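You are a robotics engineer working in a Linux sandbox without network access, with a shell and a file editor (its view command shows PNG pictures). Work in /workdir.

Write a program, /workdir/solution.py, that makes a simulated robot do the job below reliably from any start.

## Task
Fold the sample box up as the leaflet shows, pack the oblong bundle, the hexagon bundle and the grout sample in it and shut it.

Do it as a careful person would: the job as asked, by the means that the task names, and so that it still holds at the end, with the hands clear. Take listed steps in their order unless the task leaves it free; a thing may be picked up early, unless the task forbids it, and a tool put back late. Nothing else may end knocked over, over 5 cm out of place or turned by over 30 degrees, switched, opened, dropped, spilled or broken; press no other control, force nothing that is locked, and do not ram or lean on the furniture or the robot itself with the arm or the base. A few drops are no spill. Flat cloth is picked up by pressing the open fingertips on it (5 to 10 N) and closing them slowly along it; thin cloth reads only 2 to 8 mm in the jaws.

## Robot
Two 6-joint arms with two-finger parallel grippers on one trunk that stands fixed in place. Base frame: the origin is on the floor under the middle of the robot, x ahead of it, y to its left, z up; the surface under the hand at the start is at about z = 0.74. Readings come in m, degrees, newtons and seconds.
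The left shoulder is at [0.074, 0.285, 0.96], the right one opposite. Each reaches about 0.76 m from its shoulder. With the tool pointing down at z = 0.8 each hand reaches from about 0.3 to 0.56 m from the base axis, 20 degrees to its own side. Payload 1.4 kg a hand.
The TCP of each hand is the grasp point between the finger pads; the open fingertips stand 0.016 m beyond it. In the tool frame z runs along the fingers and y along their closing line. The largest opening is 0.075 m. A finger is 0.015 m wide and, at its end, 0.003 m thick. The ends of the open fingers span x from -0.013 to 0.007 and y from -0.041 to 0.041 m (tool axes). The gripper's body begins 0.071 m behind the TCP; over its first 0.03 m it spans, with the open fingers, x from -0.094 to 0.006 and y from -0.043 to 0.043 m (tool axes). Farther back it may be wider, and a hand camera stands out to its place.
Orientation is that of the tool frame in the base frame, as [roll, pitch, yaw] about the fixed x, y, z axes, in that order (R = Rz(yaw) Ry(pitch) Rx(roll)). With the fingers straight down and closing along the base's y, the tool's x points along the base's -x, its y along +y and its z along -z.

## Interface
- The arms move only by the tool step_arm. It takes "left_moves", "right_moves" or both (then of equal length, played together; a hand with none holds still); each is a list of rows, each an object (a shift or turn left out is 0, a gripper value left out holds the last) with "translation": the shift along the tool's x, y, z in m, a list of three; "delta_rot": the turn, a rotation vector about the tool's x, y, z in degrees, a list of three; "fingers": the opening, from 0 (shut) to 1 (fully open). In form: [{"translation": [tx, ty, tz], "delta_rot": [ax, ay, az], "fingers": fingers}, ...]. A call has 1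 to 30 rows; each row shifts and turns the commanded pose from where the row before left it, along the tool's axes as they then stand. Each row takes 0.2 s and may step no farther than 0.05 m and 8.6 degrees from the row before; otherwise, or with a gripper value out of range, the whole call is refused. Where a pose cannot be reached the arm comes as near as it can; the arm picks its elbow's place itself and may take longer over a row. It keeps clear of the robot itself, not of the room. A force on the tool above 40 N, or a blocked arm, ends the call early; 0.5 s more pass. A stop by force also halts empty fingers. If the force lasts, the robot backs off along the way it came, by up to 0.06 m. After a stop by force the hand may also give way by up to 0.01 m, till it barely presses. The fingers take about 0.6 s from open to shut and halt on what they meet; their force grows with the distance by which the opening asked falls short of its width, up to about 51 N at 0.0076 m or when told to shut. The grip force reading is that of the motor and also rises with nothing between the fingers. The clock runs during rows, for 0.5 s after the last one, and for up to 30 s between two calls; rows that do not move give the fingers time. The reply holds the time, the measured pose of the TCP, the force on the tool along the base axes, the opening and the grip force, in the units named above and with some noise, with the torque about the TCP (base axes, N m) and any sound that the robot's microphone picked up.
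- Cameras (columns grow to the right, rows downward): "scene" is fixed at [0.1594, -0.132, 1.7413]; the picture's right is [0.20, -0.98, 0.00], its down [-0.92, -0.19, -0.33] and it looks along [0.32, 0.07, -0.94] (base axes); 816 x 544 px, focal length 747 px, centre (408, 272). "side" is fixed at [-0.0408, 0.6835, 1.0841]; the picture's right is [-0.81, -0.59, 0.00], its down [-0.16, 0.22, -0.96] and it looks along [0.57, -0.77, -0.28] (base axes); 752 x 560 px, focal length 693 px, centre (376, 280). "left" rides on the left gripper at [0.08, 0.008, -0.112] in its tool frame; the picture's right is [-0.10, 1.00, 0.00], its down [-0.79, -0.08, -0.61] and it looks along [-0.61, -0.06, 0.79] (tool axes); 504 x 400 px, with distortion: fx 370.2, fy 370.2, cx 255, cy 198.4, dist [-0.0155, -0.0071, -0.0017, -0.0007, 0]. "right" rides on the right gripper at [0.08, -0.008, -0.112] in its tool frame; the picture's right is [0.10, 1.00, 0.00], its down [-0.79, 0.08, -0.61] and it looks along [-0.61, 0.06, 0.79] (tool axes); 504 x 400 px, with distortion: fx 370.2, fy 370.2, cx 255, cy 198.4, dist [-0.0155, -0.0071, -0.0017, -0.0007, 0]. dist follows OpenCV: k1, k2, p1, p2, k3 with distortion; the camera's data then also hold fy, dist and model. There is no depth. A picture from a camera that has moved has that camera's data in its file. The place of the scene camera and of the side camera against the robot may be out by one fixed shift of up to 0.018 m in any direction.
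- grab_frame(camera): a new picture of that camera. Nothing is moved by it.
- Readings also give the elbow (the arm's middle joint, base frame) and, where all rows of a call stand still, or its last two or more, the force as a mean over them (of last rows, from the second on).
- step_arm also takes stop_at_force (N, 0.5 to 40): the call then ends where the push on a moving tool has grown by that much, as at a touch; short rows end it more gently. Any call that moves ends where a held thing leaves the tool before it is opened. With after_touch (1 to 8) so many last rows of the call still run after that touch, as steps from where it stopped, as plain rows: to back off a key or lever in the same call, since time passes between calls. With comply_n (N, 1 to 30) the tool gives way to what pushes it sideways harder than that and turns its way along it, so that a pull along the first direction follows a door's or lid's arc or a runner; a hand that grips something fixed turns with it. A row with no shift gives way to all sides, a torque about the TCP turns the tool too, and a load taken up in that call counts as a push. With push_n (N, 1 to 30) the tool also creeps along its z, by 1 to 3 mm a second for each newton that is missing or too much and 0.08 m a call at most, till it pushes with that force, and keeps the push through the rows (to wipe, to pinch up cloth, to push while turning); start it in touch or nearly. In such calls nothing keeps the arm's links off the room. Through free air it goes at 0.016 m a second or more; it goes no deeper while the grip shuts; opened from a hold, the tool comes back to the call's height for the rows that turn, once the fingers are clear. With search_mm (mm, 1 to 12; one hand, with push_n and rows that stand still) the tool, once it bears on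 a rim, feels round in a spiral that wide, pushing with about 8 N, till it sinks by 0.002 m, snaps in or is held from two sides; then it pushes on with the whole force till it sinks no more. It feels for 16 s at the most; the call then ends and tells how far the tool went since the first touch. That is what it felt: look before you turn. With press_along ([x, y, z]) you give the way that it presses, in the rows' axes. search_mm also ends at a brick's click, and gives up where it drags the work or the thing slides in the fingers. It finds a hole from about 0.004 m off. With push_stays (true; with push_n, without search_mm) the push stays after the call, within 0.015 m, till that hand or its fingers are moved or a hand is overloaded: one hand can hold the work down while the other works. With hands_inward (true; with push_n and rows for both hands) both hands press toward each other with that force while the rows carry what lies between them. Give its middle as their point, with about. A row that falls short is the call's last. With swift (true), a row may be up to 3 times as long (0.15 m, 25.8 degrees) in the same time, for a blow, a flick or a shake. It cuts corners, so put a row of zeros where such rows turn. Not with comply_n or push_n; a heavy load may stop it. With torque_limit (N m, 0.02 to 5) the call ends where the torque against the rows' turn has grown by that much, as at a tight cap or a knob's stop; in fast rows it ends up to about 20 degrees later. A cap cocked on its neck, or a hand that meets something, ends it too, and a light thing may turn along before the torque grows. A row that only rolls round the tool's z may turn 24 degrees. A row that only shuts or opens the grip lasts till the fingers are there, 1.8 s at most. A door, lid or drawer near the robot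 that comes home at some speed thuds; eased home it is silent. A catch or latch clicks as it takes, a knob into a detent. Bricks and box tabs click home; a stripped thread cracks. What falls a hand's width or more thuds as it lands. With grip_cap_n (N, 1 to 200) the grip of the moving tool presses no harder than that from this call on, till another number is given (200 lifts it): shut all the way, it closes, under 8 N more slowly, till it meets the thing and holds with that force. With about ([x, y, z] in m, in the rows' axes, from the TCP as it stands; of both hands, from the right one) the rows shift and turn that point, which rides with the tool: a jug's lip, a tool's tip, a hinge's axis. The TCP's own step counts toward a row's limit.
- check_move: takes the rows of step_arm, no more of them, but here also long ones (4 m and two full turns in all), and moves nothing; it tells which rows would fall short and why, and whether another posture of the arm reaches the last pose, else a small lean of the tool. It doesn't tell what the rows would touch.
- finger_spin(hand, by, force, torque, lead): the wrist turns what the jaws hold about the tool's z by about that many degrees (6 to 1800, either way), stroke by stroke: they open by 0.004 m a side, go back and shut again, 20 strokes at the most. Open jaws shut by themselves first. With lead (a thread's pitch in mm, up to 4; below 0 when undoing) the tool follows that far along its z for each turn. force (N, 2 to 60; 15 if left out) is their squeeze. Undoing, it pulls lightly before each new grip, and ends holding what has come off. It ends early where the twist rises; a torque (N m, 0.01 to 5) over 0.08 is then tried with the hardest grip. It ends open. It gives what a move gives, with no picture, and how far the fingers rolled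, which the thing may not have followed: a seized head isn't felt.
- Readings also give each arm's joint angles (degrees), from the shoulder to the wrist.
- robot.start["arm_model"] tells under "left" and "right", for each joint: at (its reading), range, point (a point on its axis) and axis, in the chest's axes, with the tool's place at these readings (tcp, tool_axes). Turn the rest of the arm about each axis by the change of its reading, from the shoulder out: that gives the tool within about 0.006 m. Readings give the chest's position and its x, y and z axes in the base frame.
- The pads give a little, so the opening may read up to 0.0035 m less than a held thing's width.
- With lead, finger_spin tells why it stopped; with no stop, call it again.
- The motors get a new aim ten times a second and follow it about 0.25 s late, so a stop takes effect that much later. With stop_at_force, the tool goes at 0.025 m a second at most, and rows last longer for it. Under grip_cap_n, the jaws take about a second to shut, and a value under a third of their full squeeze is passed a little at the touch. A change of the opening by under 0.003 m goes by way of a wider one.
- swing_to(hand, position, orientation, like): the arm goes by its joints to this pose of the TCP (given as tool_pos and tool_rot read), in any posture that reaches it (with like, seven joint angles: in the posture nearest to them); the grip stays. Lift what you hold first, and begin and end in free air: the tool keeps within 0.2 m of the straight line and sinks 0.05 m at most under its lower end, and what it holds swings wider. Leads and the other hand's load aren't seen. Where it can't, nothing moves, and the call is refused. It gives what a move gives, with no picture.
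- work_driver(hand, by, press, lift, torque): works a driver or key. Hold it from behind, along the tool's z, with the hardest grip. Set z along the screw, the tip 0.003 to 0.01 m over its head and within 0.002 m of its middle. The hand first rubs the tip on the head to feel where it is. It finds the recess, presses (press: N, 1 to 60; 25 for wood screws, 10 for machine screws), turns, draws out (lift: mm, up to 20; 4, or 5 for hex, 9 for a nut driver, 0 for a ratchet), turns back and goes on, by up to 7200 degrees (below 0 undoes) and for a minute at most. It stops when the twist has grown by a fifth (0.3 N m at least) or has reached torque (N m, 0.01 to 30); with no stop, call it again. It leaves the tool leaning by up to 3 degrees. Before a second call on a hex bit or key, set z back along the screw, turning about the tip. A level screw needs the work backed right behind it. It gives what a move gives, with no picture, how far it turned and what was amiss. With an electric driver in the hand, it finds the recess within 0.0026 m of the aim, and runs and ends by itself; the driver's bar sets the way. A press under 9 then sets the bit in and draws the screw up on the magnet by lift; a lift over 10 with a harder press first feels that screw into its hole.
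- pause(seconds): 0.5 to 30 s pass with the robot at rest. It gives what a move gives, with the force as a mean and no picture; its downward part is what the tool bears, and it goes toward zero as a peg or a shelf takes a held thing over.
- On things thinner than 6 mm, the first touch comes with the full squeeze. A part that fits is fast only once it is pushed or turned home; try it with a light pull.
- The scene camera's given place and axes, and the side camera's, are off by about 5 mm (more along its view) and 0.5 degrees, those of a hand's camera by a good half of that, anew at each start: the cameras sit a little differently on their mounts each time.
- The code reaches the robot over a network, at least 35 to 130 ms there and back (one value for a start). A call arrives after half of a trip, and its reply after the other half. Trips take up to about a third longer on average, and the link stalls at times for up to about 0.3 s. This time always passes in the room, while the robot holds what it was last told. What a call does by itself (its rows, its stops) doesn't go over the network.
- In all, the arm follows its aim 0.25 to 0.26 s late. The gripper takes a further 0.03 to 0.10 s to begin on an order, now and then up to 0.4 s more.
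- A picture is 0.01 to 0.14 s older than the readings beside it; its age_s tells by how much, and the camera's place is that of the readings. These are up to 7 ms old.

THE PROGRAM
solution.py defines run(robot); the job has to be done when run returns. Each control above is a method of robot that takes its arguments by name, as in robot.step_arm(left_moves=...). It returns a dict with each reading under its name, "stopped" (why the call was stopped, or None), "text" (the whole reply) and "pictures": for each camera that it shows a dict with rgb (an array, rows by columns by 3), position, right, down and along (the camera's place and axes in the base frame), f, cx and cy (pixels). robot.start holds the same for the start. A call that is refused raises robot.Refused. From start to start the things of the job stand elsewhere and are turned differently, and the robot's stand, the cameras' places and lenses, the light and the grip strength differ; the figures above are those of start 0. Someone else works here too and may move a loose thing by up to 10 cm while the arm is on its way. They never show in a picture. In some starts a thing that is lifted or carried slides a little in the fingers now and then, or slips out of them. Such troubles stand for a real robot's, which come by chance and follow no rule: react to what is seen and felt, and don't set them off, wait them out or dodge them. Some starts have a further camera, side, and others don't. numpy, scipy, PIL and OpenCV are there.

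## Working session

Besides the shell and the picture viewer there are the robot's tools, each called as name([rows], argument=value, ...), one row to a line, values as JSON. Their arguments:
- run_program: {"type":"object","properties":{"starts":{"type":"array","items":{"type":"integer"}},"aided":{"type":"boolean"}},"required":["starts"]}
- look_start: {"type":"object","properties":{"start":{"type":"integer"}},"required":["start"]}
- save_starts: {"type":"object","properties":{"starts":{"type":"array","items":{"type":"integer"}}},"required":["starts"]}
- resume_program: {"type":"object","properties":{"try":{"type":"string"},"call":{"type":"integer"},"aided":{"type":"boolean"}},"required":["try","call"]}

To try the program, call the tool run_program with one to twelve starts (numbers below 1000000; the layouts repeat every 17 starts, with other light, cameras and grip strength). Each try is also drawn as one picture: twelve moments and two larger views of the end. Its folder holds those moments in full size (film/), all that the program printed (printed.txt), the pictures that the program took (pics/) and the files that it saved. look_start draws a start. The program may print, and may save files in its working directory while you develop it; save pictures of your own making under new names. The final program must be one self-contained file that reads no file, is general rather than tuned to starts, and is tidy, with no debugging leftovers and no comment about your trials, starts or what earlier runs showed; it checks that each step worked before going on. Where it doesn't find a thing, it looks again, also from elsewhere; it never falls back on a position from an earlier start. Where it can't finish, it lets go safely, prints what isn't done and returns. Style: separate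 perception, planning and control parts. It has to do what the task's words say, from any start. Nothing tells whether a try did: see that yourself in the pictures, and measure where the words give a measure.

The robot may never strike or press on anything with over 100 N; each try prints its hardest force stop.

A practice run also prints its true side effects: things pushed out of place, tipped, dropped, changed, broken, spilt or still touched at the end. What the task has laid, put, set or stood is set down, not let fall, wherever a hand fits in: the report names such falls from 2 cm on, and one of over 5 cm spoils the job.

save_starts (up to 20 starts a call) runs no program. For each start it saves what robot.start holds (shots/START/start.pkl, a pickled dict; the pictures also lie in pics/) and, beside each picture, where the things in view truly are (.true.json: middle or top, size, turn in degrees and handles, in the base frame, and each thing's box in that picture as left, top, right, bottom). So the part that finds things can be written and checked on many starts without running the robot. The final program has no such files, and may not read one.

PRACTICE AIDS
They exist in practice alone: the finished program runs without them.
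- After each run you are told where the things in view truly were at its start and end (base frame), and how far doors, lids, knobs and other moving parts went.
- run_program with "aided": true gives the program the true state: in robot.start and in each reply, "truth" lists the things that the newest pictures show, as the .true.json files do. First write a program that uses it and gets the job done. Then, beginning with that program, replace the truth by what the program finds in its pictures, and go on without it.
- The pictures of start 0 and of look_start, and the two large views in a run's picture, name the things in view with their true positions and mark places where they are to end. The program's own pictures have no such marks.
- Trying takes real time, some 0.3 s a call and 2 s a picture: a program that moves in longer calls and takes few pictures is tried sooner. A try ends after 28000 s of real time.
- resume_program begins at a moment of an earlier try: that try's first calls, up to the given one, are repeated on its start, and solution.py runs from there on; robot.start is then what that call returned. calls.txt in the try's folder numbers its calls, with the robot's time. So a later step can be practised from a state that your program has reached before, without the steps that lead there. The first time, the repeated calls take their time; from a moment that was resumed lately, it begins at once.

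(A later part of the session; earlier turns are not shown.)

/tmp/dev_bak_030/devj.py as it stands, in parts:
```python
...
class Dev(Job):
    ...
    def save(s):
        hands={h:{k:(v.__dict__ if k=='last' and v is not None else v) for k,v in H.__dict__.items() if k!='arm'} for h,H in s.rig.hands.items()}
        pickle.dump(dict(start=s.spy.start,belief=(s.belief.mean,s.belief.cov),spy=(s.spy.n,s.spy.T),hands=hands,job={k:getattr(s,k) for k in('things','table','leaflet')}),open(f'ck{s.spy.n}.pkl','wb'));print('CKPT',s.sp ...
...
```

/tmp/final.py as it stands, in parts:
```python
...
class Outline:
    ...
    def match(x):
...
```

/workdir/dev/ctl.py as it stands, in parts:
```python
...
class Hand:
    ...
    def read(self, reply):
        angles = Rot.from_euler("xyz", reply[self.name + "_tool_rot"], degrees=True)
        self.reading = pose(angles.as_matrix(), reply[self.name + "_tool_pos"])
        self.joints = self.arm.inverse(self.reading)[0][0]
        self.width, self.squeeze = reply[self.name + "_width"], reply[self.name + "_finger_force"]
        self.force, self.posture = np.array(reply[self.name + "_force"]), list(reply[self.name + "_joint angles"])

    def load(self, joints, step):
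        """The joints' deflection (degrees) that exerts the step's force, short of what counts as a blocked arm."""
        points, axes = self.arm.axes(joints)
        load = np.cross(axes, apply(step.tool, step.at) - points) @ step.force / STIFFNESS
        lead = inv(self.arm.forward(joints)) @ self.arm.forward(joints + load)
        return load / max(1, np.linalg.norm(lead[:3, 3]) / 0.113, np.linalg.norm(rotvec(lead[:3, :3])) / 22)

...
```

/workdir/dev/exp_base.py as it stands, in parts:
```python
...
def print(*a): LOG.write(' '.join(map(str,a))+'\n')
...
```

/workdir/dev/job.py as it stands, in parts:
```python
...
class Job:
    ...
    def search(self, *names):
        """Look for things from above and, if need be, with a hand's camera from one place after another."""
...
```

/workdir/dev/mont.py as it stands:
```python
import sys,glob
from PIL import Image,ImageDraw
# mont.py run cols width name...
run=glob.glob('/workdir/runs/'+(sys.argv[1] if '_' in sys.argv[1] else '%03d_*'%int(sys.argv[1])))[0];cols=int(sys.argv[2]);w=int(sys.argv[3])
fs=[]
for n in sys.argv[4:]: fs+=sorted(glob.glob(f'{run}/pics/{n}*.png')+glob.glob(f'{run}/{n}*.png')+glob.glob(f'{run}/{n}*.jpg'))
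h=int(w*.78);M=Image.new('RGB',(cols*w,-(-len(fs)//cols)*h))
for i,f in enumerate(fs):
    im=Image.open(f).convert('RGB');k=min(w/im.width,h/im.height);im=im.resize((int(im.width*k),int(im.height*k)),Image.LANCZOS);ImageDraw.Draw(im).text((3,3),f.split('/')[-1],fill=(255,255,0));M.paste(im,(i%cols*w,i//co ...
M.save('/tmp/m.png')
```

```bash
cd /workdir; cat dev/track.py
```

```text
# ----------------------------------------------------------------------------- perception: keeping track of the box

class Evidence:
    """What a view says about the box's shape: where it shows card, where something else, and where lines."""

    def __init__(self, belief, view):
        self.view, self.shrink = view, 2
        self.kind, self.table = (cv2.resize(np.float32(image), None, fx=1 / self.shrink, fy=1 / self.shrink, interpolation=cv2.INTER_AREA)
                                 for image in (view.kind, view.table))
        self.lines = cv2.GaussianBlur(np.clip(view.lines / 0.035 - 0.8, -0.5, 1) * (view.lines > 0), (0, 0), 1.2)
        scale = view.f * 0.001 / np.linalg.norm(belief.camera(view)[:3, 3] - belief.box()[:3, 3])
        self.area = (self.shrink / scale) ** 2

    def masks(self, camera, frames, moving):
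        """The box's silhouette for each of many sets of frames, between which only some panels differ."""
        corners = [self.view.project(camera, ring @ frame[:, :3, :3].transpose(0, 2, 1) + frame[:, None, :3, 3])
                   for ring, frame in zip(EDGES.corners, frames)]
        corners = [(np.int32(16 * ((pixels + 0.5) / self.shrink - 0.5)), depth.max(1) > 0.03) for pixels, depth in corners]

        def draw(mask, panels, k):
            for pixels, ahead in (corners[i] for i in np.flatnonzero(panels)):
                if ahead[k]:
                    cv2.fillConvexPoly(mask, cv2.convexHull(pixels[k]), 1, shift=4)
            return mask

        still = draw(np.zeros(self.kind.shape, np.uint8), ~moving, 0)
        return (draw(still.copy(), moving, k) for k in range(frames.shape[1]))

    def misfit(self, belief):
        """The area (square mm) in which the box is expected and something else is seen."""
        mask, = self.masks(belief.camera(self.view), belief.frames(belief.mean[None]), EDGES.family(()))
        return self.area * (cv2.erode(mask, np.ones((3, 3))) * self.table).sum()

    def scores(self, camera, frames, moving, lines=True):
        """How well each of many shapes fits, roughly as log odds."""
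        scores = np.array([cv2.mean(self.kind, mask)[0] * cv2.countNonZero(mask) for mask in self.masks(camera, frames, moving)])
        scores *= self.area / 130
        if lines:
            index = np.flatnonzero(EDGES.free & moving[EDGES.panel])[::2]
            F = frames[EDGES.panel[index]]
            points = (F[..., :3, :] @ np.column_stack([at_height(EDGES.point[index], CARD / 2), np.ones(len(index))])[:, None, :, None])
            points = points[..., 0].transpose(1, 0, 2)
            pixels, depth = self.view.project(camera, points)
            found = self.view.sample(self.lines, pixels, 0) * (depth > 0.03) * (points[..., 2] > TABLE + 0.009)
            some = np.abs(found).max(0) > 0
            share = EDGES.first_hits(frames, camera[:3, 3], points[:, some], EDGES.panel[index][some], (CARD / 2,))[1]
            scores += 0.5 * (found[:, some] * (share > 0.99)).sum(1)
        return scores


def doubt(off, spread):
    """Log odds against being so far off what was expected; surprises do happen."""
    return 2.5 * np.log1p((off / spread) ** 2 / 4)


def scan_creases(belief, sights, creases):
    """Turn these creases, one at a time and with their neighbours, to where the box fits all views best."""
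    cameras, x = [belief.camera(sight.view) for sight in sights], belief.mean.copy()
    at = {crease: belief.part[crease].start for crease in creases}
    index, spreads = list(at.values()), {}
    prior = np.sqrt(np.diag(belief.cov))[index]
    ways = [{crease: 1} for crease in creases] + [{PANELS[c][0]: k, c: -1} for c in creases if c in CHAINED and PANELS[c][0] in creases for k in (0.25, 0.5)]
    for round_ in range(3):
        before = x.copy()
        for way in ways:
            lead, size = max(way, key=lambda name: abs(way[name])), 1.2 if {"back", "lid"} & set(way) else 2.5
            reach = np.arange(1, 9) * size
            steps = np.r_[0, reach, -reach] if round_ or len(way) > 1 else np.r_[0, reach, -reach, np.arange(-60, 150, 1.6 * size) - x[at[lead]]]
            trials = np.tile(x, (len(steps), 1))
            for name, share in way.items():
                trials[:, at[name]] += share * steps
            frames = belief.frames(trials)
            scores = sum(sight.scores(camera, frames, EDGES.family(way)) for sight, camera in zip(sights, cameras))
            scores -= doubt((trials - belief.mean)[:, index], prior).sum(1) + 1e3 * ~possible(frames)
            x = trials[scores.argmax()]
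            if len(way) == 1:
                odds = np.exp(scores - scores.max())
                spreads[lead] = np.sqrt(odds @ (steps - steps[scores.argmax()]) ** 2 / odds.sum())
        if np.abs(x - before).max() < 2:
            break
    for crease, old in zip(creases, prior):
        if spreads[crease] < 0.6 * min(old, 11) or abs(x[at[crease]] - belief.angle(crease)) > old:
            belief.reset(crease, x[at[crease]], max(spreads[crease], SURE))


def possible(frames):
    """Which shapes keep above the table."""
    heights = [(ring @ frame[:, 2, :3].T + frame[:, 2, 3]).min(0) for ring, frame in zip(EDGES.corners, frames)]
    low = np.min(heights, 0)
    return low > min(low[0], TABLE) - 0.004


def search_anew(belief, sights, names, spreads):
    """Find the box's place, or a run of its creases, anew, far from where they were."""
    cameras, random = [belief.camera(sight.view) for sight in sights], np.random.default_rng(0)
    best, index = belief.mean[None], np.r_[tuple(belief.part[name] for name in names)]
    moving = ~EDGES.family(()) if "box" in names else EDGES.family(names)
    for count, share in ((300, 1), (150, 0.35), (100, 0.12), (60, 0.05), (60, 0.025)):
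        trials = best[np.arange(count) % len(best)]
        trials[len(best):, index] += share * random.normal(size=(count - len(best), len(index))) * spreads
        frames = belief.frames(trials)
        scores = sum(sight.scores(camera, frames, moving, False) for sight, camera in zip(sights, cameras))
        best = trials[np.argsort(1e3 * ~possible(frames) - scores)[:4]]
    for name in names:
        belief.reset(name, belief.get(name, best[0]), [6, 6, 2] if name == "box" else 5)


CHAIN, LID_CHAIN = ("front", "top", "inner"), ("back", "lid", "flap")
SURE, MISFIT, CHAINED = 2.5, 700, CHAIN[1:] + LID_CHAIN[1:]


def follow_box(belief, views):
    """Update the belief from views taken together. Tells how far the box, as now believed, is at odds with them (over 1: too far).
    A lifted lid may have bent at its own crease in place of the back wall's, so that is tried too."""
    sights = [Evidence(belief, view) for view in views]
    for crease in belief.springy():
        belief.loosen(crease, 0.5 * (belief.spread(crease) < 2))
    prior = belief.mean.copy(), belief.cov.copy()

    def fit(search, traded=0.0):
        belief.mean, belief.cov = prior[0].copy(), prior[1].copy()
        if traded:
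            back, lid = belief.angle("back"), belief.angle("lid")
            belief.reset("back", back - traded * back, 7)
            belief.reset("lid", lid + 1.15 * traded * back, 7)
        if search:
            belief.loosen("box", [6, 6, 2])
            for crease in belief.springy():
                belief.loosen(crease, 4)
        if search == 2:
            for chain in (CHAIN, LID_CHAIN):
                if chain[0] in belief.springy():
                    search_anew(belief, sights, chain, 28)
        if search == 3:
            search_anew(belief, sights, ["box"], [55, 55, 16])
        unsure, cov = belief.unsure(SURE + 0.4), belief.cov.copy()
        if unsure:
            for view in views:
                fit_box(belief, view, unsure, 25)
            belief.cov = cov
            scan_creases(belief, sights, unsure)
        borne, belied = np.transpose([fit_box(belief, view, belief.unsure(6)) for view in views])
        amiss = max(np.max(belied / (borne + 40)) / 0.2, max(sight.misfit(belief) for sight in sights) / MISFIT)
        return borne.sum() - belied.sum() - 20 * min(search, 2) - 20 * (traded > 0), amiss, belief.mean, belief.cov, (borne, belied)

    either = {"back", "lid"} <= set(belief.unsure(3.2)) and 12 < belief.angle("back") < 60
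    fits = [max((fit(0, traded) for traded in ((0, 0.4, 0.8) if either else (0,))), key=lambda fit: fit[0])]
    while len(fits) < 4 and max(fits, key=lambda fit: fit[0])[1] > 1:
        fits.append(fit(len(fits)))
    _, amiss, belief.mean, belief.cov, seen = max(fits, key=lambda fit: fit[0])
    TRACE(amiss, seen, len(fits))
    return amiss
```

```bash
cd /workdir; sed -n 1,75p dev/model.py | cut -c1-190; python3 dev/mont.py 054_start155 4 480 893_scene 898_scene 899_right 914_scene 919_scene 920_right 935_scene 934_right; ls runs/054_start155/pics/899*; cat runs/054_start155/pics/899_right.json
```

```text
# ----------------------------------------------------------------------------- the box
# Box frame: origin on the table under the middle of the floor, u across, v toward the lid.

CARD, SIDES = 0.003, ("near", "far")
HALF_U, HALF_V, WALL = 0.0915, 0.0815, 0.051
EAR_V, EAR_END = 0.078, 0.136
TOP_V, INNER_V, INNER_END, TAB_END = -0.1325, -0.1395, -0.189, -0.192
LID_V, FLAP_V, FLAP_END = 0.1325, 0.2855, 0.3285
WING_U, WING_END = 0.0875, 0.1305


def _mirror(points, su=1, sv=1):
    points = np.array(points, float) * [su, sv]
    return points if su * sv > 0 else points[::-1]


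def _symmetric(half):
    return np.vstack([half, _mirror(half, -1)])


def _panels():
    """name: (parent, point on the crease, crease axis, outline in the flat blank, anticlockwise)."""
    edge = HALF_U + WALL
    side = [(HALF_U, -EAR_V), (edge, -EAR_V), (edge, EAR_V), (HALF_U, EAR_V)]
    ear = [(0.0945, EAR_V), (0.141, EAR_V), (0.141, 0.116), (0.1315, EAR_END), (0.0945, EAR_END)]
    wing = [(WING_U, 0.1385), (0.0985, 0.1415), (0.1095, 0.1505), (0.1205, 0.1655), (WING_END, 0.1865),
            (WING_END, 0.2625), (WING_U, 0.2795)]
    inner = [(0.034, INNER_END), (0.034, TAB_END), (0.067, TAB_END), (0.067, INNER_END), (0.0875, INNER_END),
             (0.089, INNER_V)]
    panels = {
        "floor": (None, (0, 0), Z, _symmetric([(HALF_U, -HALF_V), (HALF_U, HALF_V)])),
        "front": ("floor", (0, -HALF_V), -X, _symmetric([(HALF_U, TOP_V), (HALF_U, -HALF_V)])),
        "top": ("front", (0, TOP_V), -X, _symmetric([(0.089, INNER_V), (0.089, TOP_V)])),
        "inner": ("top", (0, INNER_V), -X, _symmetric(inner)),
        "back": ("floor", (0, HALF_V), X, _symmetric([(HALF_U, HALF_V), (HALF_U, LID_V)])),
        "lid": ("back", (0, LID_V), X, _symmetric([(WING_U, LID_V), (WING_U, FLAP_V)])),
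        "flap": ("lid", (0, FLAP_V), X, _symmetric([(0.0815, FLAP_V), (0.0715, FLAP_END)])),
    }
    for name, s in (("near", -1), ("far", 1)):
        panels[name] = ("floor", (s * HALF_U, 0), -s * Y, _mirror(side, s))
        panels[name + " front ear"] = (name, (0, -EAR_V), -X, _mirror(ear, s, -1))
        panels[name + " back ear"] = (name, (0, EAR_V), X, _mirror(ear, s))
        panels[name + " wing"] = ("lid", (s * WING_U, 0), -s * Y, _mirror(wing, s))
    return panels


PANELS = _panels()
CREASES = [name for name in PANELS if name != "floor"]
SLOTS = [_mirror([(0.0325, -0.0732), (0.070, -0.0732), (0.070, -0.078), (0.0325, -0.078)], s) for s in (-1, 1)]


def _twist(point, axis):
    rates = np.zeros((4, 4))
    rates[:3, :3], rates[:3, 3] = np.cross(np.eye(3), axis), np.cross([*point, CARD / 2], axis)
    return rates


TWISTS = {name: _twist(point, axis) for name, (_, point, axis, _) in PANELS.items()}


def hinged(name, degrees):
    """A panel's turn about its crease (the floor's about the upright), for one angle or many."""
    angle, rates = np.radians(degrees)[..., None, None], TWISTS[name]
    return np.eye(4) + np.sin(angle) * rates + (1 - np.cos(angle)) * (rates @ rates)


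def panel_frames(angles, floor=np.eye(4)):
    """Where each panel of the flat blank is carried by these crease angles; in the box frame, unless that is given."""
    frames = {}
    for name, (parent, *_) in PANELS.items():
        frames[name] = floor if parent is None else frames[parent] @ hinged(name, angles.get(name, 0.0))
    return frames

runs/054_start155/pics/899_right.json
runs/054_start155/pics/899_right.png
{"position": [0.5726, -0.2717, 0.8225], "right": [-0.4925, 0.8479, -0.1958], "down": [0.0112, 0.2311, 0.9729], "along": [0.8702, 0.477, -0.1233], "f": 370.2, "cx": 255.0, "cy": 198.4, "fy": 370.2, "dist": [-0.0155, -0.0071, -0.0017, -0.0007, 0], "model": "radial", "age_s": 0.033}
```

View /tmp/m.png

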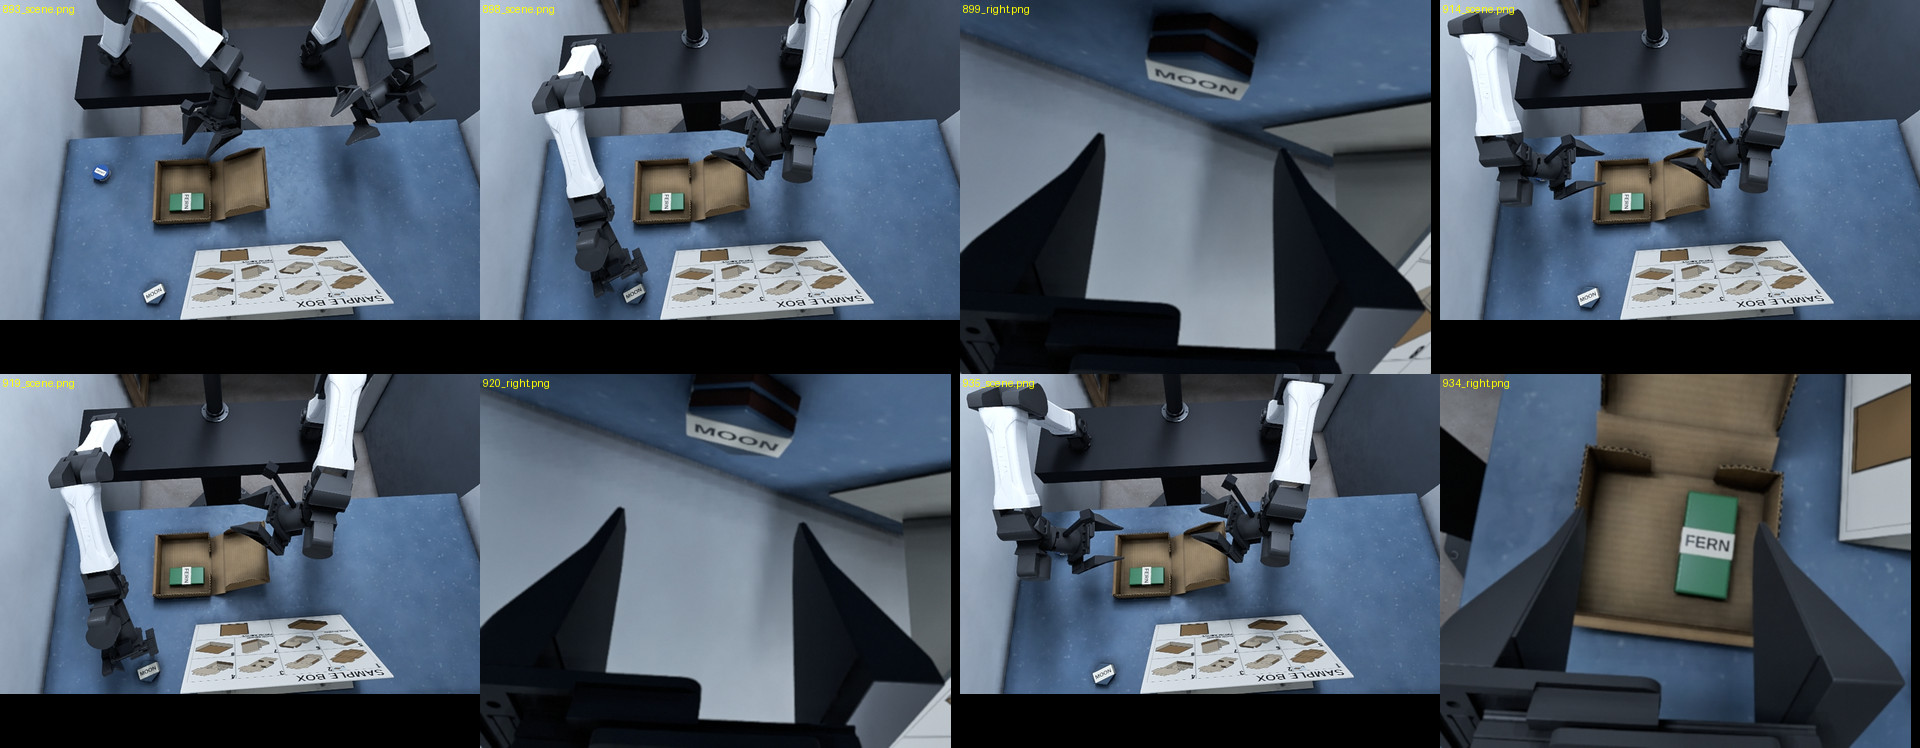

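```bash
cd /workdir; cat > dev/over.py <<'E'
import sys,glob,re,json,numpy as np
from PIL import Image,ImageDraw
ims=[]
for D in sorted(glob.glob('/workdir/runs/%s_*'%sys.argv[1])):
    ns=sorted(int(re.search(r'/(\d+)_scene',f)[1]) for f in glob.glob(D+'/pics/*_scene.png'))
    calls=[l.split() for l in open(D+'/calls.txt')]
    # looks followed by a long gap, late in the run
    c=[(a,b-a) for a,b in zip(ns,ns[1:]) if b-a>38 and a>ns[-1]*0.78]
    for a,gap in c:
        fs=[f for k in (1,2) for f in glob.glob(D+'/pics/%d_right.png'%(a-k))]
        if fs and json.load(open(fs[0][:-3]+'json'))['position'][2]>0.93 or 1:
            ims.append((D[-3:],a,gap,fs[0]))
last={}
for r,a,gap,f in ims:
    if r=='145' and a!=940: continue
    last[r]=(r,a,gap,f)
ims=list(last.values());w,h=480,380
M=Image.new('RGB',(4*w,-(-len(ims)//4)*h))
for i,(r,a,gap,f) in enumerate(ims):
    im=Image.open(f).convert('RGB').resize((w,h));ImageDraw.Draw(im).text((3,3),'%s %d gap %d'%(r,a,gap),fill=(255,255,0));M.paste(im,(i%4*w,i//4*h))
M.save('/tmp/m.png')
E
python3 dev/over.py 054; grep -c "PLAN .* tuck" runs/0{39,40,41,42,43,44,45,46,48,49,50,51}_*/log.txt 2>/dev/null | grep -v ":[01]$"; sed -n '/^RAISED/,/^def tuck_stations/p' dev/plan.py; sed -n '/^FOLDS/,/^def holders/p' dev/plan.py; grep -n -A8 "def crease_moment" dev/*.py | grep -v "^dev/e" | head -12
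```

```text
runs/040_start11/log.txt:3
runs/041_start3/log.txt:5
runs/041_start7/log.txt:5
RAISED, LOWERED = {"back": 56, "lid": 24}, {"back": 90, "lid": 58}
TUCK_SPAN, TUCK_GRIP, TUCKED = 0.064, 0.028, 116


def raising_states(now, count):
    """The back wall comes upright, and the lid is bent on till it will stay standing."""
    first = FOLDS["back"].states(now, 90, count)
    return first + [{**first[-1], "lid": angle} for angle in np.linspace(first[-1]["lid"], 40, count)[1:]]


def plan_raise(scene):
    return best_alone(pushers(scene, FOLDS["back"], raising_states(scene.angles, 2)))


def bending_states(now, goal, count):
    return [{**now, **{name: now[name] + share * (goal[name] - now[name]) for name in goal}} for share in np.linspace(0, 1, count)]


def plan_flap_bend(scene, flap=122):
    """A hand that pinches the raised lid's flap and bends it, and the creases' goal: the lid leans back to spare the wrist."""
    plans = []
    for dearer, back, lid in ((0, 45, 25), (0.3, 40, 15), (0.9, 35, 5)):
        goal = {"back": min(scene.angles["back"], back), "lid": min(scene.angles["lid"], lid), "flap": flap}
        cost, option = best_alone(plan_pinch(scene, "flap", bending_states(scene.angles, goal, 4), count=1))
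        plans.append((cost + dearer, option, goal))
    return min(plans, key=lambda plan: plan[0])


def tuck_stations(level, place, start):
FOLDS = {"flap": Fold("flap", "flap", (0, FLAP_END), (0, 1), (-0.045, 0, 0.045)),
         "front": Fold("front", "inner", (0, INNER_END), (0, -1), (-0.015, 0.015), 0.016, 34),
         "back": Fold("back", "lid", (0, FLAP_V + CARD / 2), (0, 1), (-0.05, 0, 0.05), 0.022)}
for _side, _s in (("near", -1), ("far", 1)):
    FOLDS[_side] = Fold(_side, _side, (_s * (HALF_U + WALL), 0), (_s, 0), (-0.055, 0, 0.055), 0.016)
    _name = _side + " wing"
    FOLDS[_name] = Fold(_name, _name, (_s * WING_END, 0), (_s, 0), (0.2, 0.225, 0.248), 0.012)
    for _name, _t in ((_side + " front ear", -1), (_side + " back ear", 1)):
        FOLDS[_name] = Fold(_name, _name, (_s * 0.141, 0), (_s, 0), (_t * 0.108, _t * 0.116))


def holders(scene, spots, states, workers):
dev/model.py:77:def crease_moment(crease, angle, rest):
dev/model.py-78-    """What it takes (N m) to hold a crease at this angle: it springs at first, then gives at an even moment."""
dev/model.py-79-    _, _, axis, ring = PANELS[crease]
dev/model.py-80-    return np.ptp(ring @ axis[:2]) * (1.15 + 0.003 * angle) * np.clip((angle - rest) / (0.79 * rest + 13), 0, 1)
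dev/model.py-81-
dev/model.py-82-
dev/model.py-83-def at_height(points, z):
dev/model.py-84-    points = np.asarray(points, float)
dev/model.py-85-    return np.column_stack([points, np.broadcast_to(z, len(points))])
```

View /tmp/m.png

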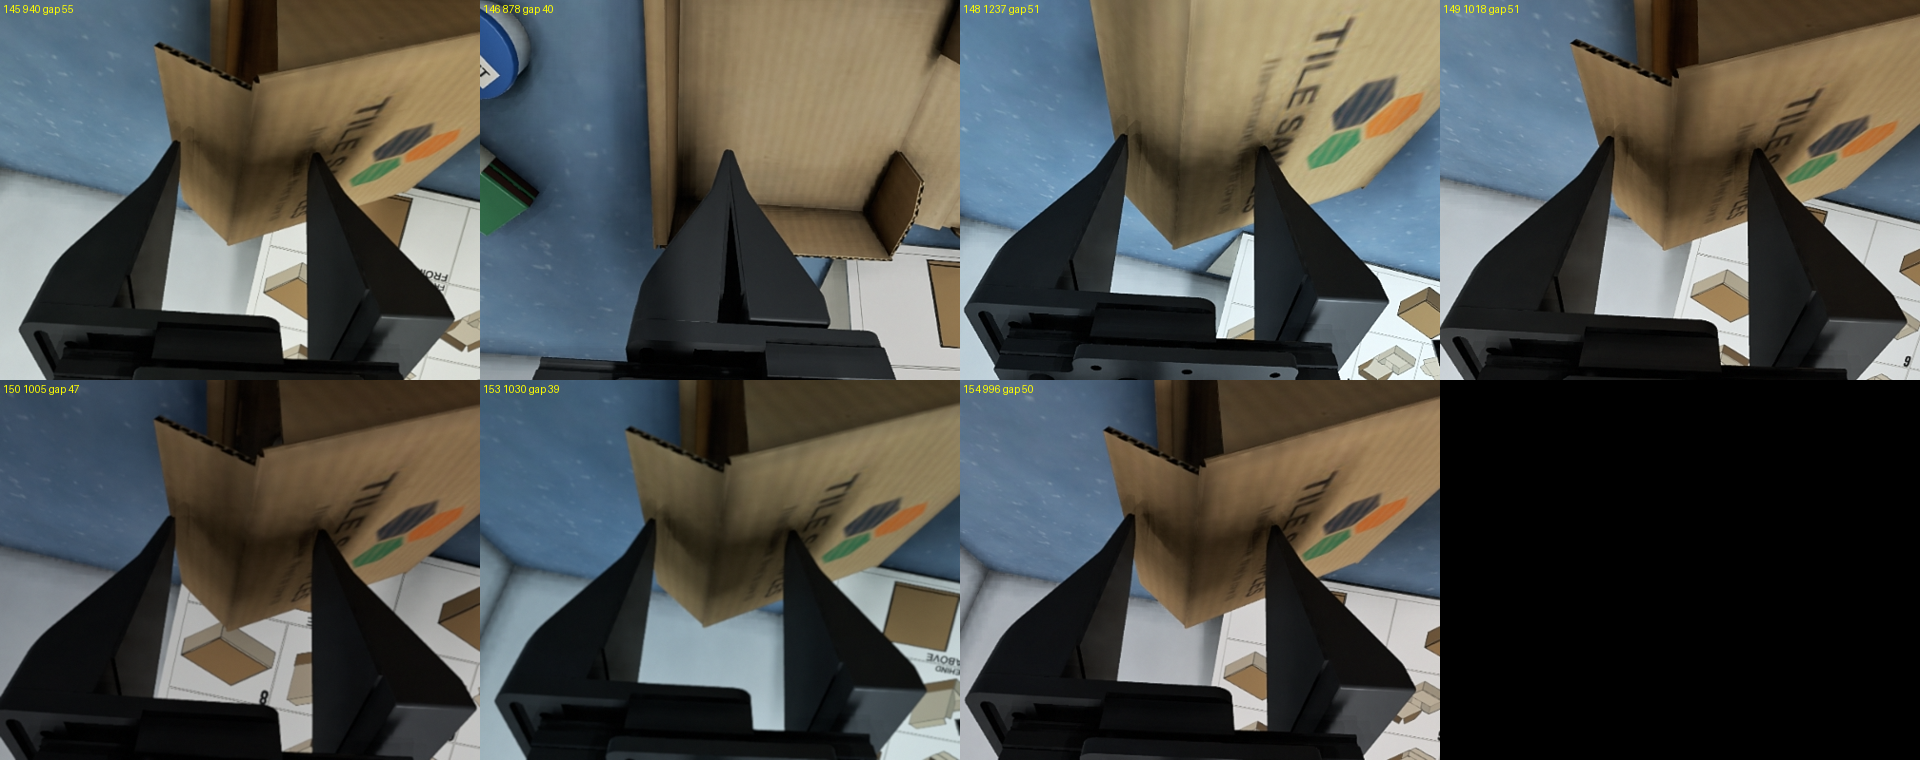

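```bash
cd /workdir; cat dev/devj.py | head -70; f=$(ls runs/051_*/log.txt | head -1); n=$(grep -n "PLAN .* tuck" $f | cut -d: -f1); tail -n +$n $f | cut -c1-210 | head -60
```

```text
def say(o):
    if o is None: return '-'
    R=o.keys[1][:3,:3];return f"{o.hand[0]} c={o.cost:.2f} at={np.round(np.array(o.made_of[1] if isinstance(o.made_of,tuple) else o.made_of)*1000)} tilt={tilt_of(R):.0f} az={np.degrees(np.arctan2(-R[1,2],-R[0,2])):.0f} x={np.degrees(np.arctan2(R[1,0],R[0,0])):.0f}"
import os,glob
Base=Job
class Dev(Base):
    def __init__(s,robot):
        spy=Spy(robot);Base.__init__(s,spy);s.spy=spy;s.seen=[];s.T={}
    def view(s,*a):
        v=Base.view(s,*a);s.seen.append(v);s.T.update(s.spy.fresh);return v
    def look(s,*c):
        s.seen,s.T,before=[],{},(s.belief.mean.copy(),s.belief.cov.copy());Base.look(s,*c);record(s.rig,s.seen,before,s.T)
    def trace_thing(s,v,n,q,F):
        t=s.spy.fresh.get(n);print('  SPOT',v.name,n[0],'%.2f'%q,(1000*F[:2,3]).round(),t and ((1000*(F[:2,3]-t['centre'][:2])).round(),round(wrap(2*(rotvec(F[:3,:3])[2]-t['yaw']))/2)))
    quiet=('down','nipped','held','outside')
    def check(s,tag):
        if tag in s.quiet: return
        T={}
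        if s.spy.start.get('truth') and tag in('tucked','closed','squeezed','pressed','over'):
            for h in HANDS: s.rig.view(h);T.update(s.spy.fresh)
        print('  CHECK',s.spy.n,tag,' '.join(f"{short(k)}={t['now']:.0f}" for k,t in sorted(T.items()) if k in CREASES and abs(t['now']-s.belief.angle(k))>2),s.rig.clicks,*(f'{h[0]}: w={1000*s.rig.hands[h].width:.1f} miss={(1000*s.belief.box()[:3,:3].T@s.rig.miss(h)).round()}' for h in HANDS if s.rig.hands[h].last and s.rig.tool(h)[2,3]<TABLE+.1))
    watch=()
    def trace(s,goal,end,lag,step,h):
        if not s.watch: return
        R=s.belief.box()[:3,:3].T;n=s.spy.n;T={}
        for c in (h,other(h)):
            if all(k in T for k in s.watch): break
            s.rig.view(c);T.update(s.spy.fresh)
        I=lambda v:' '.join('%.0f'%x for x in v)
        print(f'   {n} {goal*1000:.0f}/{end*1000:.0f} at',I(1000*apply(inv(s.belief.box())@s.rig.tool(h),step.at)),'FF',R@step.force,'miss',I(1000*R@s.rig.miss(h,step.at)),'w%.0f'%(1000*s.rig.hands[h].width),'|',I(T.get(k,{}).get('now',np.nan) for k in s.watch))
    def tuck(s):
        s.watch=('flap','lid','back') if s.spy.start.get('truth') else ()
        try: Base.tuck(s)
        finally: s.watch=()
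    def report(s,c,cost,w,h): print('PLAN',s.spy.n,c,'%.2f'%cost,say(w),'|',say(h))
    def ensure(s,what,*a,**k):
        try: Base.ensure(s,what,*a,**k)
        finally: print('DONE',what,s.spy.n,'t=%d'%s.spy.r['time_s'],'cpu=%d'%time.process_time())
Job=Dev
PLAN 864 tuck 1.54 r c=1.47 at=-30.0 tilt=28 az=-180 x=180 | l c=0.07 at=-30.0 tilt=12 az=120 x=-150
869 LOOK lrs 0-0 103-13 89-0  box -6 1 0 
   871 15/224 at -33 161 157 FF [ 0.  -1.3  0.5] miss 3 7 -2 w75 | 62 21 51
   873 23/224 at -32 155 159 FF [ 0.2 -0.6 -0.3] miss 2 6 -1 w75 | 62 21 52
   875 34/224 at -33 148 162 FF [ 0.4 -0.1 -0.8] miss 3 2 0 w75 | 62 21 55
   877 49/224 at -33 133 165 FF [ 0.4 -0.  -1. ] miss 3 2 1 w75 | 62 22 58
   879 64/224 at -33 119 168 FF [ 0.4  0.1 -1.1] miss 3 1 1 w75 | 62 23 62
   881 79/224 at -33 105 170 FF [ 0.3  0.1 -1.2] miss 3 1 1 w75 | 62 24 66
   883 94/224 at -33 90 172 FF [ 0.3  0.1 -1.3] miss 3 1 1 w75 | 62 24 70
   885 109/224 at -33 76 171 FF [ 0.3  0.1 -1.4] miss 3 0 1 w75 | 62 26 74
   887 124/224 at -33 61 170 FF [ 0.3  0.1 -1.5] miss 3 1 2 w75 | 62 27 79
   889 139/224 at -33 47 167 FF [ 0.3  0.1 -1.6] miss 3 -0 1 w75 | 62 28 82
   891 154/224 at -33 34 163 FF [ 0.3  0.2 -1.7] miss 3 -2 1 w75 | 62 30 86
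   893 169/224 at -34 19 158 FF [ 0.3  0.1 -1.7] miss 4 -1 2 w75 | 62 31 90
   895 184/224 at -33 9 150 FF [ 0.2  0.2 -1.7] miss 3 -3 1 w75 | 62 38 nan
   898 199/224 at -33 -1 141 FF [ 0.1  0.2 -1.6] miss 3 -4 -0 w75 | 62 44 nan
   901 213/224 at -33 -11 133 FF [ 0.1 -0.  -1.6] miss 3 -4 -3 w75 | 62 50 nan
   904 224/224 at -33 -19 119 FF [ 0.3 -0.1 -2.1] miss 3 -2 2 w74 | 62 58 nan
  CHECK 909 over nbe=90 2
914 LOOK lrs 58-2 94-4 47-0  box -5 1 0 back=91/90 lid=56/57
   917 7/81 at -34 -74 122 FF [-0.  -0.4 -1.6] miss 2 3 -1 w51 | 63 59 90
   919 14/81 at -35 -69 114 FF [ 0.   0.7 -2.3] miss 4 2 2 w47 | 75 62 89
   921 20/81 at -36 -62 111 FF [-0.2  2.  -2.1] miss 5 -0 1 w42 | 87 64 86
   923 27/81 at -36 -53 110 FF [-0.2  3.4 -1.7] miss 5 -2 -0 w37 | 106 64 86
   925 34/81 at -36 -49 106 FF [-0.2  4.1 -1.3] miss 5 -5 -1 w37 | 116 65 86
   927 38/81 at -36 -52 98 FF [-0.2  3.7 -1. ] miss 5 -3 3 w37 | 116 68 86
   929 44/81 at -36 -53 94 FF [-0.7  3.1  0.2] miss 5 -3 2 w37 | 116 69 86
   931 49/81 at -36 -54 89 FF [-1.1  2.6  1.1] miss 5 -3 1 w37 | 116 71 86
   933 55/81 at -36 -56 84 FF [-1.3  2.4  1.9] miss 5 -3 1 w37 | 116 74 86
   935 62/81 at -36 -56 79 FF [-1.2  2.5  2.5] miss 5 -4 -0 w37 | 117 76 86
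   937 67/81 at -36 -57 73 FF [-1.2  2.6  2.9] miss 5 -5 -0 w37 | 119 78 86
   939 72/81 at -34 -55 72 FF [-1.2  2.3  3.4] miss 3 -6 -3 w37 | 119 77 86
   941 73/81 at -33 -55 71 FF [-1.   2.1  3.3] miss 2 -6 -4 w37 | 119 77 86
   943 75/81 at -33 -56 69 FF [-0.8  2.1  3.2] miss 2 -6 -3 w37 | 118 77 86
   945 76/81 at -32 -55 68 FF [-0.7  2.   3.2] miss 1 -7 -4 w37 | 119 77 86
   947 77/81 at -31 -55 68 FF [-0.6  2.   3.1] miss 0 -7 -5 w37 | 119 77 86
   949 79/81 at -31 -52 68 FF [-0.4  1.9  2.7] miss -0 -10 -6 w37 | 123 76 86
   951 80/81 at -31 -52 66 FF [-0.3  1.9  2.4] miss -0 -10 -6 w37 | 123 77 86
   953 81/81 at -31 -53 64 FF [-0.3  1.9  2.1] miss -0 -10 -5 w37 | 123 78 86
   955 81/81 at -31 -52 64 FF [-0.3  1.8  1.9] miss -0 -10 -5 w37 | 123 78 86
   957 81/81 at -31 -52 64 FF [-0.4  1.9  1.9] miss -0 -10 -5 w37 | 123 78 86
   959 81/81 at -31 -52 64 FF [-0.4  1.9  2. ] miss -0 -10 -5 w37 | 123 78 86
   961 81/81 at -31 -53 64 FF [-0.4  1.9  2.1] miss -0 -10 -5 w37 | 123 78 86
   963 81/81 at -31 -52 64 FF [-0.5  1.9  2.1] miss -0 -10 -5 w37 | 123 78 86
   965 81/81 at -31 -53 64 FF [-0.5  1.9  2.2] miss -0 -10 -5 w37 | 123 78 86
   967 81/81 at -31 -52 63 FF [-0.5  1.9  2.2] miss -0 -10 -4 w37 | 123 78 86
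   969 81/81 at -31 -52 64 FF [-0.5  1.9  2.3] miss -0 -10 -5 w37 | 123 78 86
  CHECK 972 tucked back=86 flap=123 lid=78 2 l: w=0.1 miss=[-1. -1.  3.] r: w=36.9 miss=[-0. -9. -5.]
   974 8/23 at -31 -40 63 FF [-0.  -0.2 -3.4] miss 0 1 7 w58 | 91 88 89
   976 10/23 at -32 -40 63 FF [-1.  -0.7 -1.2] miss 1 1 5 w58 | 91 88 89
   978 15/23 at -33 -40 61 FF [-1.7 -0.9  0.3] miss 2 1 2 w58 | 90 90 89
   980 23/23 at -34 -40 53 FF [-1.8 -0.9  0.6] miss 3 0 2 w58 | 87 93 89
   982 23/23 at -34 -40 53 FF [-1.9 -0.9  0.9] miss 3 0 2 w58 | 87 93 89
  CHECK 985 pressed back=89 flap=87 lid=93 2 l: w=0.1 miss=[-6. -5.  4.] r: w=57.7 miss=[3. 0. 2.]
994 LOOK lrs 138-0 161-2 86-0  box -5 0 0 back=86/88 lid=88/95
DONE shutting the lid 994 t=1164 cpu=78
The box is folded, packed and shut.
```

```bash
cd /workdir; cat > dev/tuckstat.py <<'E'
import sys,glob,re,numpy as np
for f in sorted(sum((glob.glob('/workdir/runs/%s_*/log.txt'%a) for a in sys.argv[1:]),[])):
    L=open(f).read().split('\n');idx=[i for i,l in enumerate(L) if re.match(r'PLAN \d+ tuck',l)]
    for i in idx:
        rows=[];on=False;end=''
        for l in L[i+1:]:
            if l.startswith('PLAN'): break
            if 'CHECK' in l and 'over' in l: on=True
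            if 'CHECK' in l and 'tucked' in l: on=False;end=re.sub(r'w=[\d.]+ |\.','',l[l.find('l:'):])
            m=re.match(r'\s+\d+ \d+/\d+ at (\S+) (\S+) (\S+) FF \[(.*)\] miss (\S+) (\S+) (\S+) w(\d+) \| (\S+) (\S+) (\S+)',l)
            if m and on: rows.append([float(m[k]) for k in (9,10,11,8)])
        if not rows: continue
        R=np.array(rows);R[:,2]=np.nan_to_num(R[:,2],nan=87);fl,li,ba=np.radians(R.T[:3])
        v=81.5+51*np.cos(ba)+153*np.cos(ba+li)+43*np.cos(ba+li+fl);z=1.5+51*np.sin(ba)+153*np.sin(ba+li)+43*np.sin(ba+li+fl)
        k=np.argmax(z<55) if (z<55).any() else len(z)-1
        print(f.split('/')[-2],re.sub(r' c=\S+|tilt=|\.0','',L[i].split(' ',4)[4]),'n',len(R),'margin %.0f'%(v[k]+71.5),'zend %.0f'%z[-1],R[-1].astype(int),end)
E
python3 dev/tuckstat.py 042 043 044 045 046 048 049 050 051 | cut -c1-200
```

```text
042_start12 r at=-30 28 az=-180 x=180 | l at=-30 12 az=120 x=-150 n 16 margin 14 zend 45 [116  81  86  38] l: miss=[-2 -0  0] r: miss=[ 3 -1 -1]
042_start13 r at=-30 28 az=-180 x=180 | l at=-30 12 az=120 x=-150 n 15 margin 14 zend 42 [114  80  88  35] l: miss=[ 1 -1  1] r: miss=[ 5 -2 -1]
042_start14 r at=0 21 az=-180 x=180 | l at=0 12 az=60 x=-151 n 13 margin 19 zend 38 [119  83  87  36] l: miss=[ 1 -1  0] r: miss=[ 3 -2  1]
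042_start15 r at=-30 28 az=-180 x=180 | l at=-30 12 az=120 x=-150 n 13 margin 14 zend 37 [114  82  88  36] l: miss=[-2 -1  1] r: miss=[ 6 -2  0]
042_start16 r at=-30 28 az=-180 x=180 | l at=-30 24 az=60 x=150 n 31 margin nan zend nan [-9223372036854775808 -9223372036854775808                   87
                   36] l: miss=[123  -2  13] r: miss=[-4 -8 -6]
042_start5 r at=0 28 az=-180 x=180 | l at=0 12 az=60 x=-151 n 15 margin 17 zend 38 [116  83  87  38] l: miss=[ 1 -1  2] r: miss=[ 6 -3 -1]
042_start6 r at=-30 28 az=-180 x=180 | l at=-30 12 az=120 x=-150 n 13 margin 15 zend 35 [114  84  87  38] l: miss=[-3  0 -1] r: miss=[ 6 -2 -2]
042_start7 r at=-30 28 az=-180 x=180 | l at=-30 12 az=120 x=-150 n 12 margin 17 zend 38 [116  83  87  37] l: miss=[ 1 -0  2] r: miss=[ 7 -2 -0]
045_start19 r at=-30 28 az=-180 x=180 | l at=-30 12 az=120 x=-150 n 20 margin 20 zend 46 [122  79  88  35] l: miss=[-3  0  0] r: miss=[ 3 -4 -2]
045_start21 r at=-30 28 az=-180 x=180 | l at=-30 12 az=120 x=-150 n 13 margin 15 zend 40 [113  82  87  37] l: miss=[-0 -1  1] r: miss=[ 3 -2 -0]
045_start24 r at=0 21 az=-180 x=180 | l at=0 12 az=60 x=-151 n 35 margin 23 zend 52 [125  79  86  35] l: miss=[-3  0  2] r: miss=[ 3 -6 -3]
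045_start25 r at=-30 28 az=-180 x=180 | l at=-30 12 az=120 x=-150 n 19 margin 9 zend 31 [100  84  88  37] l: miss=[-3  1 -1] r: miss=[15  4  5]
045_start26 r at=0 21 az=-180 x=180 | l at=0 12 az=60 x=-151 n 15 margin 11 zend 37 [109  82  88  36] l: miss=[-4  2  0] r: miss=[ 5  2 -0]
045_start33 r at=0 21 az=-180 x=180 | l at=0 12 az=60 x=-151 n 13 margin 15 zend 38 [116  82  88  38] l: miss=[-1 -0  2] r: miss=[ 4 -2 -0]
045_start35 r at=-30 28 az=-180 x=180 | l at=-30 12 az=120 x=-150 n 14 margin 18 zend 38 [118  83  87  36] l: miss=[ 3  1 -2] r: miss=[ 3 -2 -1]
045_start51 r at=0 21 az=-180 x=180 | l at=0 12 az=60 x=-151 n 13 margin 18 zend 40 [117  82  87  35] l: miss=[-2  1  2] r: miss=[ 3 -1  1]
045_start54 r at=-30 28 az=-180 x=180 | l at=-30 12 az=120 x=-150 n 14 margin 16 zend 38 [116  83  87  38] l: miss=[-3  2  2] r: miss=[ 4 -1  0]
048_start110 r at=-30 28 az=-180 x=180 | l at=-30 12 az=120 x=-150 n 20 margin 19 zend 48 [120  79  87  39] l: miss=[-0  1  1] r: miss=[ 5 -3 -1]
048_start114 r at=-30 28 az=-180 x=180 | l at=-30 12 az=120 x=-150 n 30 margin 22 zend 51 [124  79  86  37] l: miss=[1 0 2] r: miss=[-0 -9 -4]
048_start115 r at=-30 28 az=-180 x=180 | l at=-30 12 az=120 x=-150 n 18 margin 16 zend 45 [117  79  88  36] l: miss=[-6  0 -5] r: miss=[ 6 -4 -2]
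048_start116 r at=-30 28 az=-180 x=180 | l at=-30 12 az=120 x=-150 n 13 margin 15 zend 37 [112  83  87  35] l: miss=[-2 -0  2] r: miss=[ 4 -1 -2]
048_start117 r at=0 21 az=-180 x=180 | l at=0 12 az=60 x=-151 n 16 margin 17 zend 48 [118  78  88  35] l: miss=[ 0  0 -0] r: miss=[ 1 -2 -1]
048_start118 r at=0 28 az=-180 x=180 | l at=0 12 az=60 x=-151 n 21 margin 22 zend 50 [126  78  88  35] l: miss=[-1 -0  1] r: miss=[ 4 -4 -2]
048_start127 r at=-30 28 az=-180 x=180 | l at=-30 12 az=120 x=-150 n 20 margin 18 zend 50 [120  79  86  38] l: miss=[ 0 -1  1] r: miss=[-2 -6 -4]
048_start144 r at=-30 28 az=-180 x=180 | l at=-30 12 az=120 x=-150 n 12 margin 18 zend 36 [118  84  87  38] l: miss=[ 0 -0  1] r: miss=[ 5 -2  0]
049_start119 r at=-30 28 az=-180 x=180 | l at=-30 12 az=90 x=-151 n 18 margin 20 zend 48 [120  80  86  35] l: miss=[-1 -0  2] r: miss=[ 1 -4 -3]
049_start120 r at=-30 28 az=-180 x=180 | l at=-30 12 az=120 x=-150 n 12 margin 17 zend 41 [118  81  88  36] l: miss=[-0  2 -3] r: miss=[ 4 -2 -1]
049_start121 r at=0 21 az=-180 x=180 | l at=0 12 az=60 x=179 n 33 margin 20 zend 49 [125  76  90  37] l: miss=[-1  1 -1] r: miss=[ 4 -5 -1]
049_start122 r at=-30 28 az=-180 x=180 | l at=-30 12 az=90 x=-151 n 16 margin 17 zend 46 [120  78  89  38] l: miss=[ 1  2 -2] r: miss=[ 2 -2  0]
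049_start123 r at=0 21 az=-180 x=180 | l at=0 24 az=90 x=-154 n 14 margin 20 zend 49 [125  76  90  34] l: miss=[1 2 0] r: miss=[ 2 -2 -1]
049_start124 r at=0 21 az=-180 x=180 | l at=0 36 az=60 x=19 n 14 margin 19 zend 48 [120  80  86  34] l: miss=[ 0 -2  2] r: miss=[ 1 -2 -1]
049_start125 r at=0 21 az=-180 x=180 | l at=0 12 az=60 x=179 n 20 margin 17 zend 45 [116  79  88  36] l: miss=[-1 -1  1] r: miss=[ 4 -4 -1]
049_start126 r at=-30 28 az=-180 x=180 | l at=-30 12 az=120 x=-150 n 20 margin 20 zend 50 [117  78  87  36] l: miss=[ 0 -0  2] r: miss=[ 5 -5 -2]
050_start128 r at=-30 28 az=-180 x=180 | l at=-30 12 az=120 x=-150 n 35 margin 22 zend 54 [124  77  87  37] l: miss=[-1  1 -1] r: miss=[ 0 -8 -4]
050_start130 r at=-30 28 az=-180 x=180 | l at=-30 12 az=90 x=-151 n 19 margin 20 zend 48 [120  80  86  35] l: miss=[-1 -1  3] r: miss=[ 2 -3 -1]
050_start131 r at=-30 28 az=-180 x=180 | l at=-30 12 az=90 x=-151 n 35 margin 23 zend 54 [125  78  86  34] l: miss=[ 2 -0  4] r: miss=[ 2 -7 -5]
050_start132 r at=-30 28 az=-180 x=180 | l at=-30 12 az=120 x=-150 n 15 margin 16 zend 45 [114  81  86  34] l: miss=[-3  2  4] r: miss=[ 5 -1 -2]
050_start133 r at=-30 28 az=-180 x=180 | l at=-30 12 az=90 x=-151 n 14 margin 18 zend 43 [119  82  86  36] l: miss=[-1 -1  2] r: miss=[ 4 -3 -0]
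050_start134 r at=0 21 az=-180 x=180 | l at=0 12 az=60 x=-151 n 13 margin 14 zend 37 [111  83  87  36] l: miss=[ 2 -0  4] r: miss=[ 3 -2  1]
050_start135 r at=-30 28 az=-180 x=180 | l at=-30 12 az=120 x=-150 n 25 margin 22 zend 49 [123  80  86  36] l: miss=[-0 -2  3] r: miss=[ 2 -6 -3]
050_start136 r at=-30 28 az=-180 x=180 | l at=-30 12 az=120 x=-150 n 34 margin 21 zend 53 [122  78  86  38] l: miss=[-1  0  1] r: miss=[ 4 -5 -4]
050_start138 r at=-30 28 az=-180 x=180 | l at=-30 12 az=120 x=-150 n 34 margin 25 zend 59 [128  75  87  35] l: miss=[-3  1  1] r: miss=[ 1 -7 -4]
050_start140 r at=-30 28 az=-180 x=180 | l at=-30 12 az=120 x=-150 n 34 margin 25 zend 55 [129  77  87  34] l: miss=[-2 -0 -0] r: miss=[-3 -9 -5]
051_start103 r at=-30 28 az=-180 x=180 | l at=-30 12 az=120 x=-150 n 27 margin 19 zend 53 [123  78  86  37] l: miss=[-1 -1  3] r: miss=[-0 -9 -5]
051_start120 r at=-30 28 az=-180 x=180 | l at=-30 12 az=90 x=-151 n 12 margin 17 zend 35 [116  84  87  36] l: miss=[-3  1  0] r: miss=[ 2 -1  0]
051_start122 r at=0 28 az=-180 x=180 | l at=0 12 az=60 x=-151 n 16 margin 19 zend 45 [119  81  86  35] l: miss=[0 0 1] r: miss=[ 3 -3 -2]
051_start129 r at=-30 28 az=-180 x=180 | l at=-30 12 az=120 x=-150 n 35 margin 21 zend 51 [123  78  87  36] l: miss=[-1 -0  2] r: miss=[ 1 -6 -3]
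051_start137 r at=-30 28 az=-180 x=180 | l at=-30 12 az=90 x=-151 n 33 margin 21 zend 51 [122  79  86  34] l: miss=[ 0 -1  2] r: miss=[ 1 -6 -4]
051_start19 r at=-30 28 az=-180 x=180 | l at=-30 12 az=120 x=-150 n 13 margin 17 zend 43 [116  81  87  37] l: miss=[1 1 1] r: miss=[ 3 -2 -1]/workdir/dev/tuckstat.py:16: RuntimeWarning: invalid value encountered in cast
  print(f.split('/')[-2],re.sub(r' c=\S+|tilt=|\.0','',L[i].split(' ',4)[4]),'n',len(R),'margin %.0f'%(v[k]+71.5),'zend %.0f'%z[-1],R[-1].astype(int),end)
```

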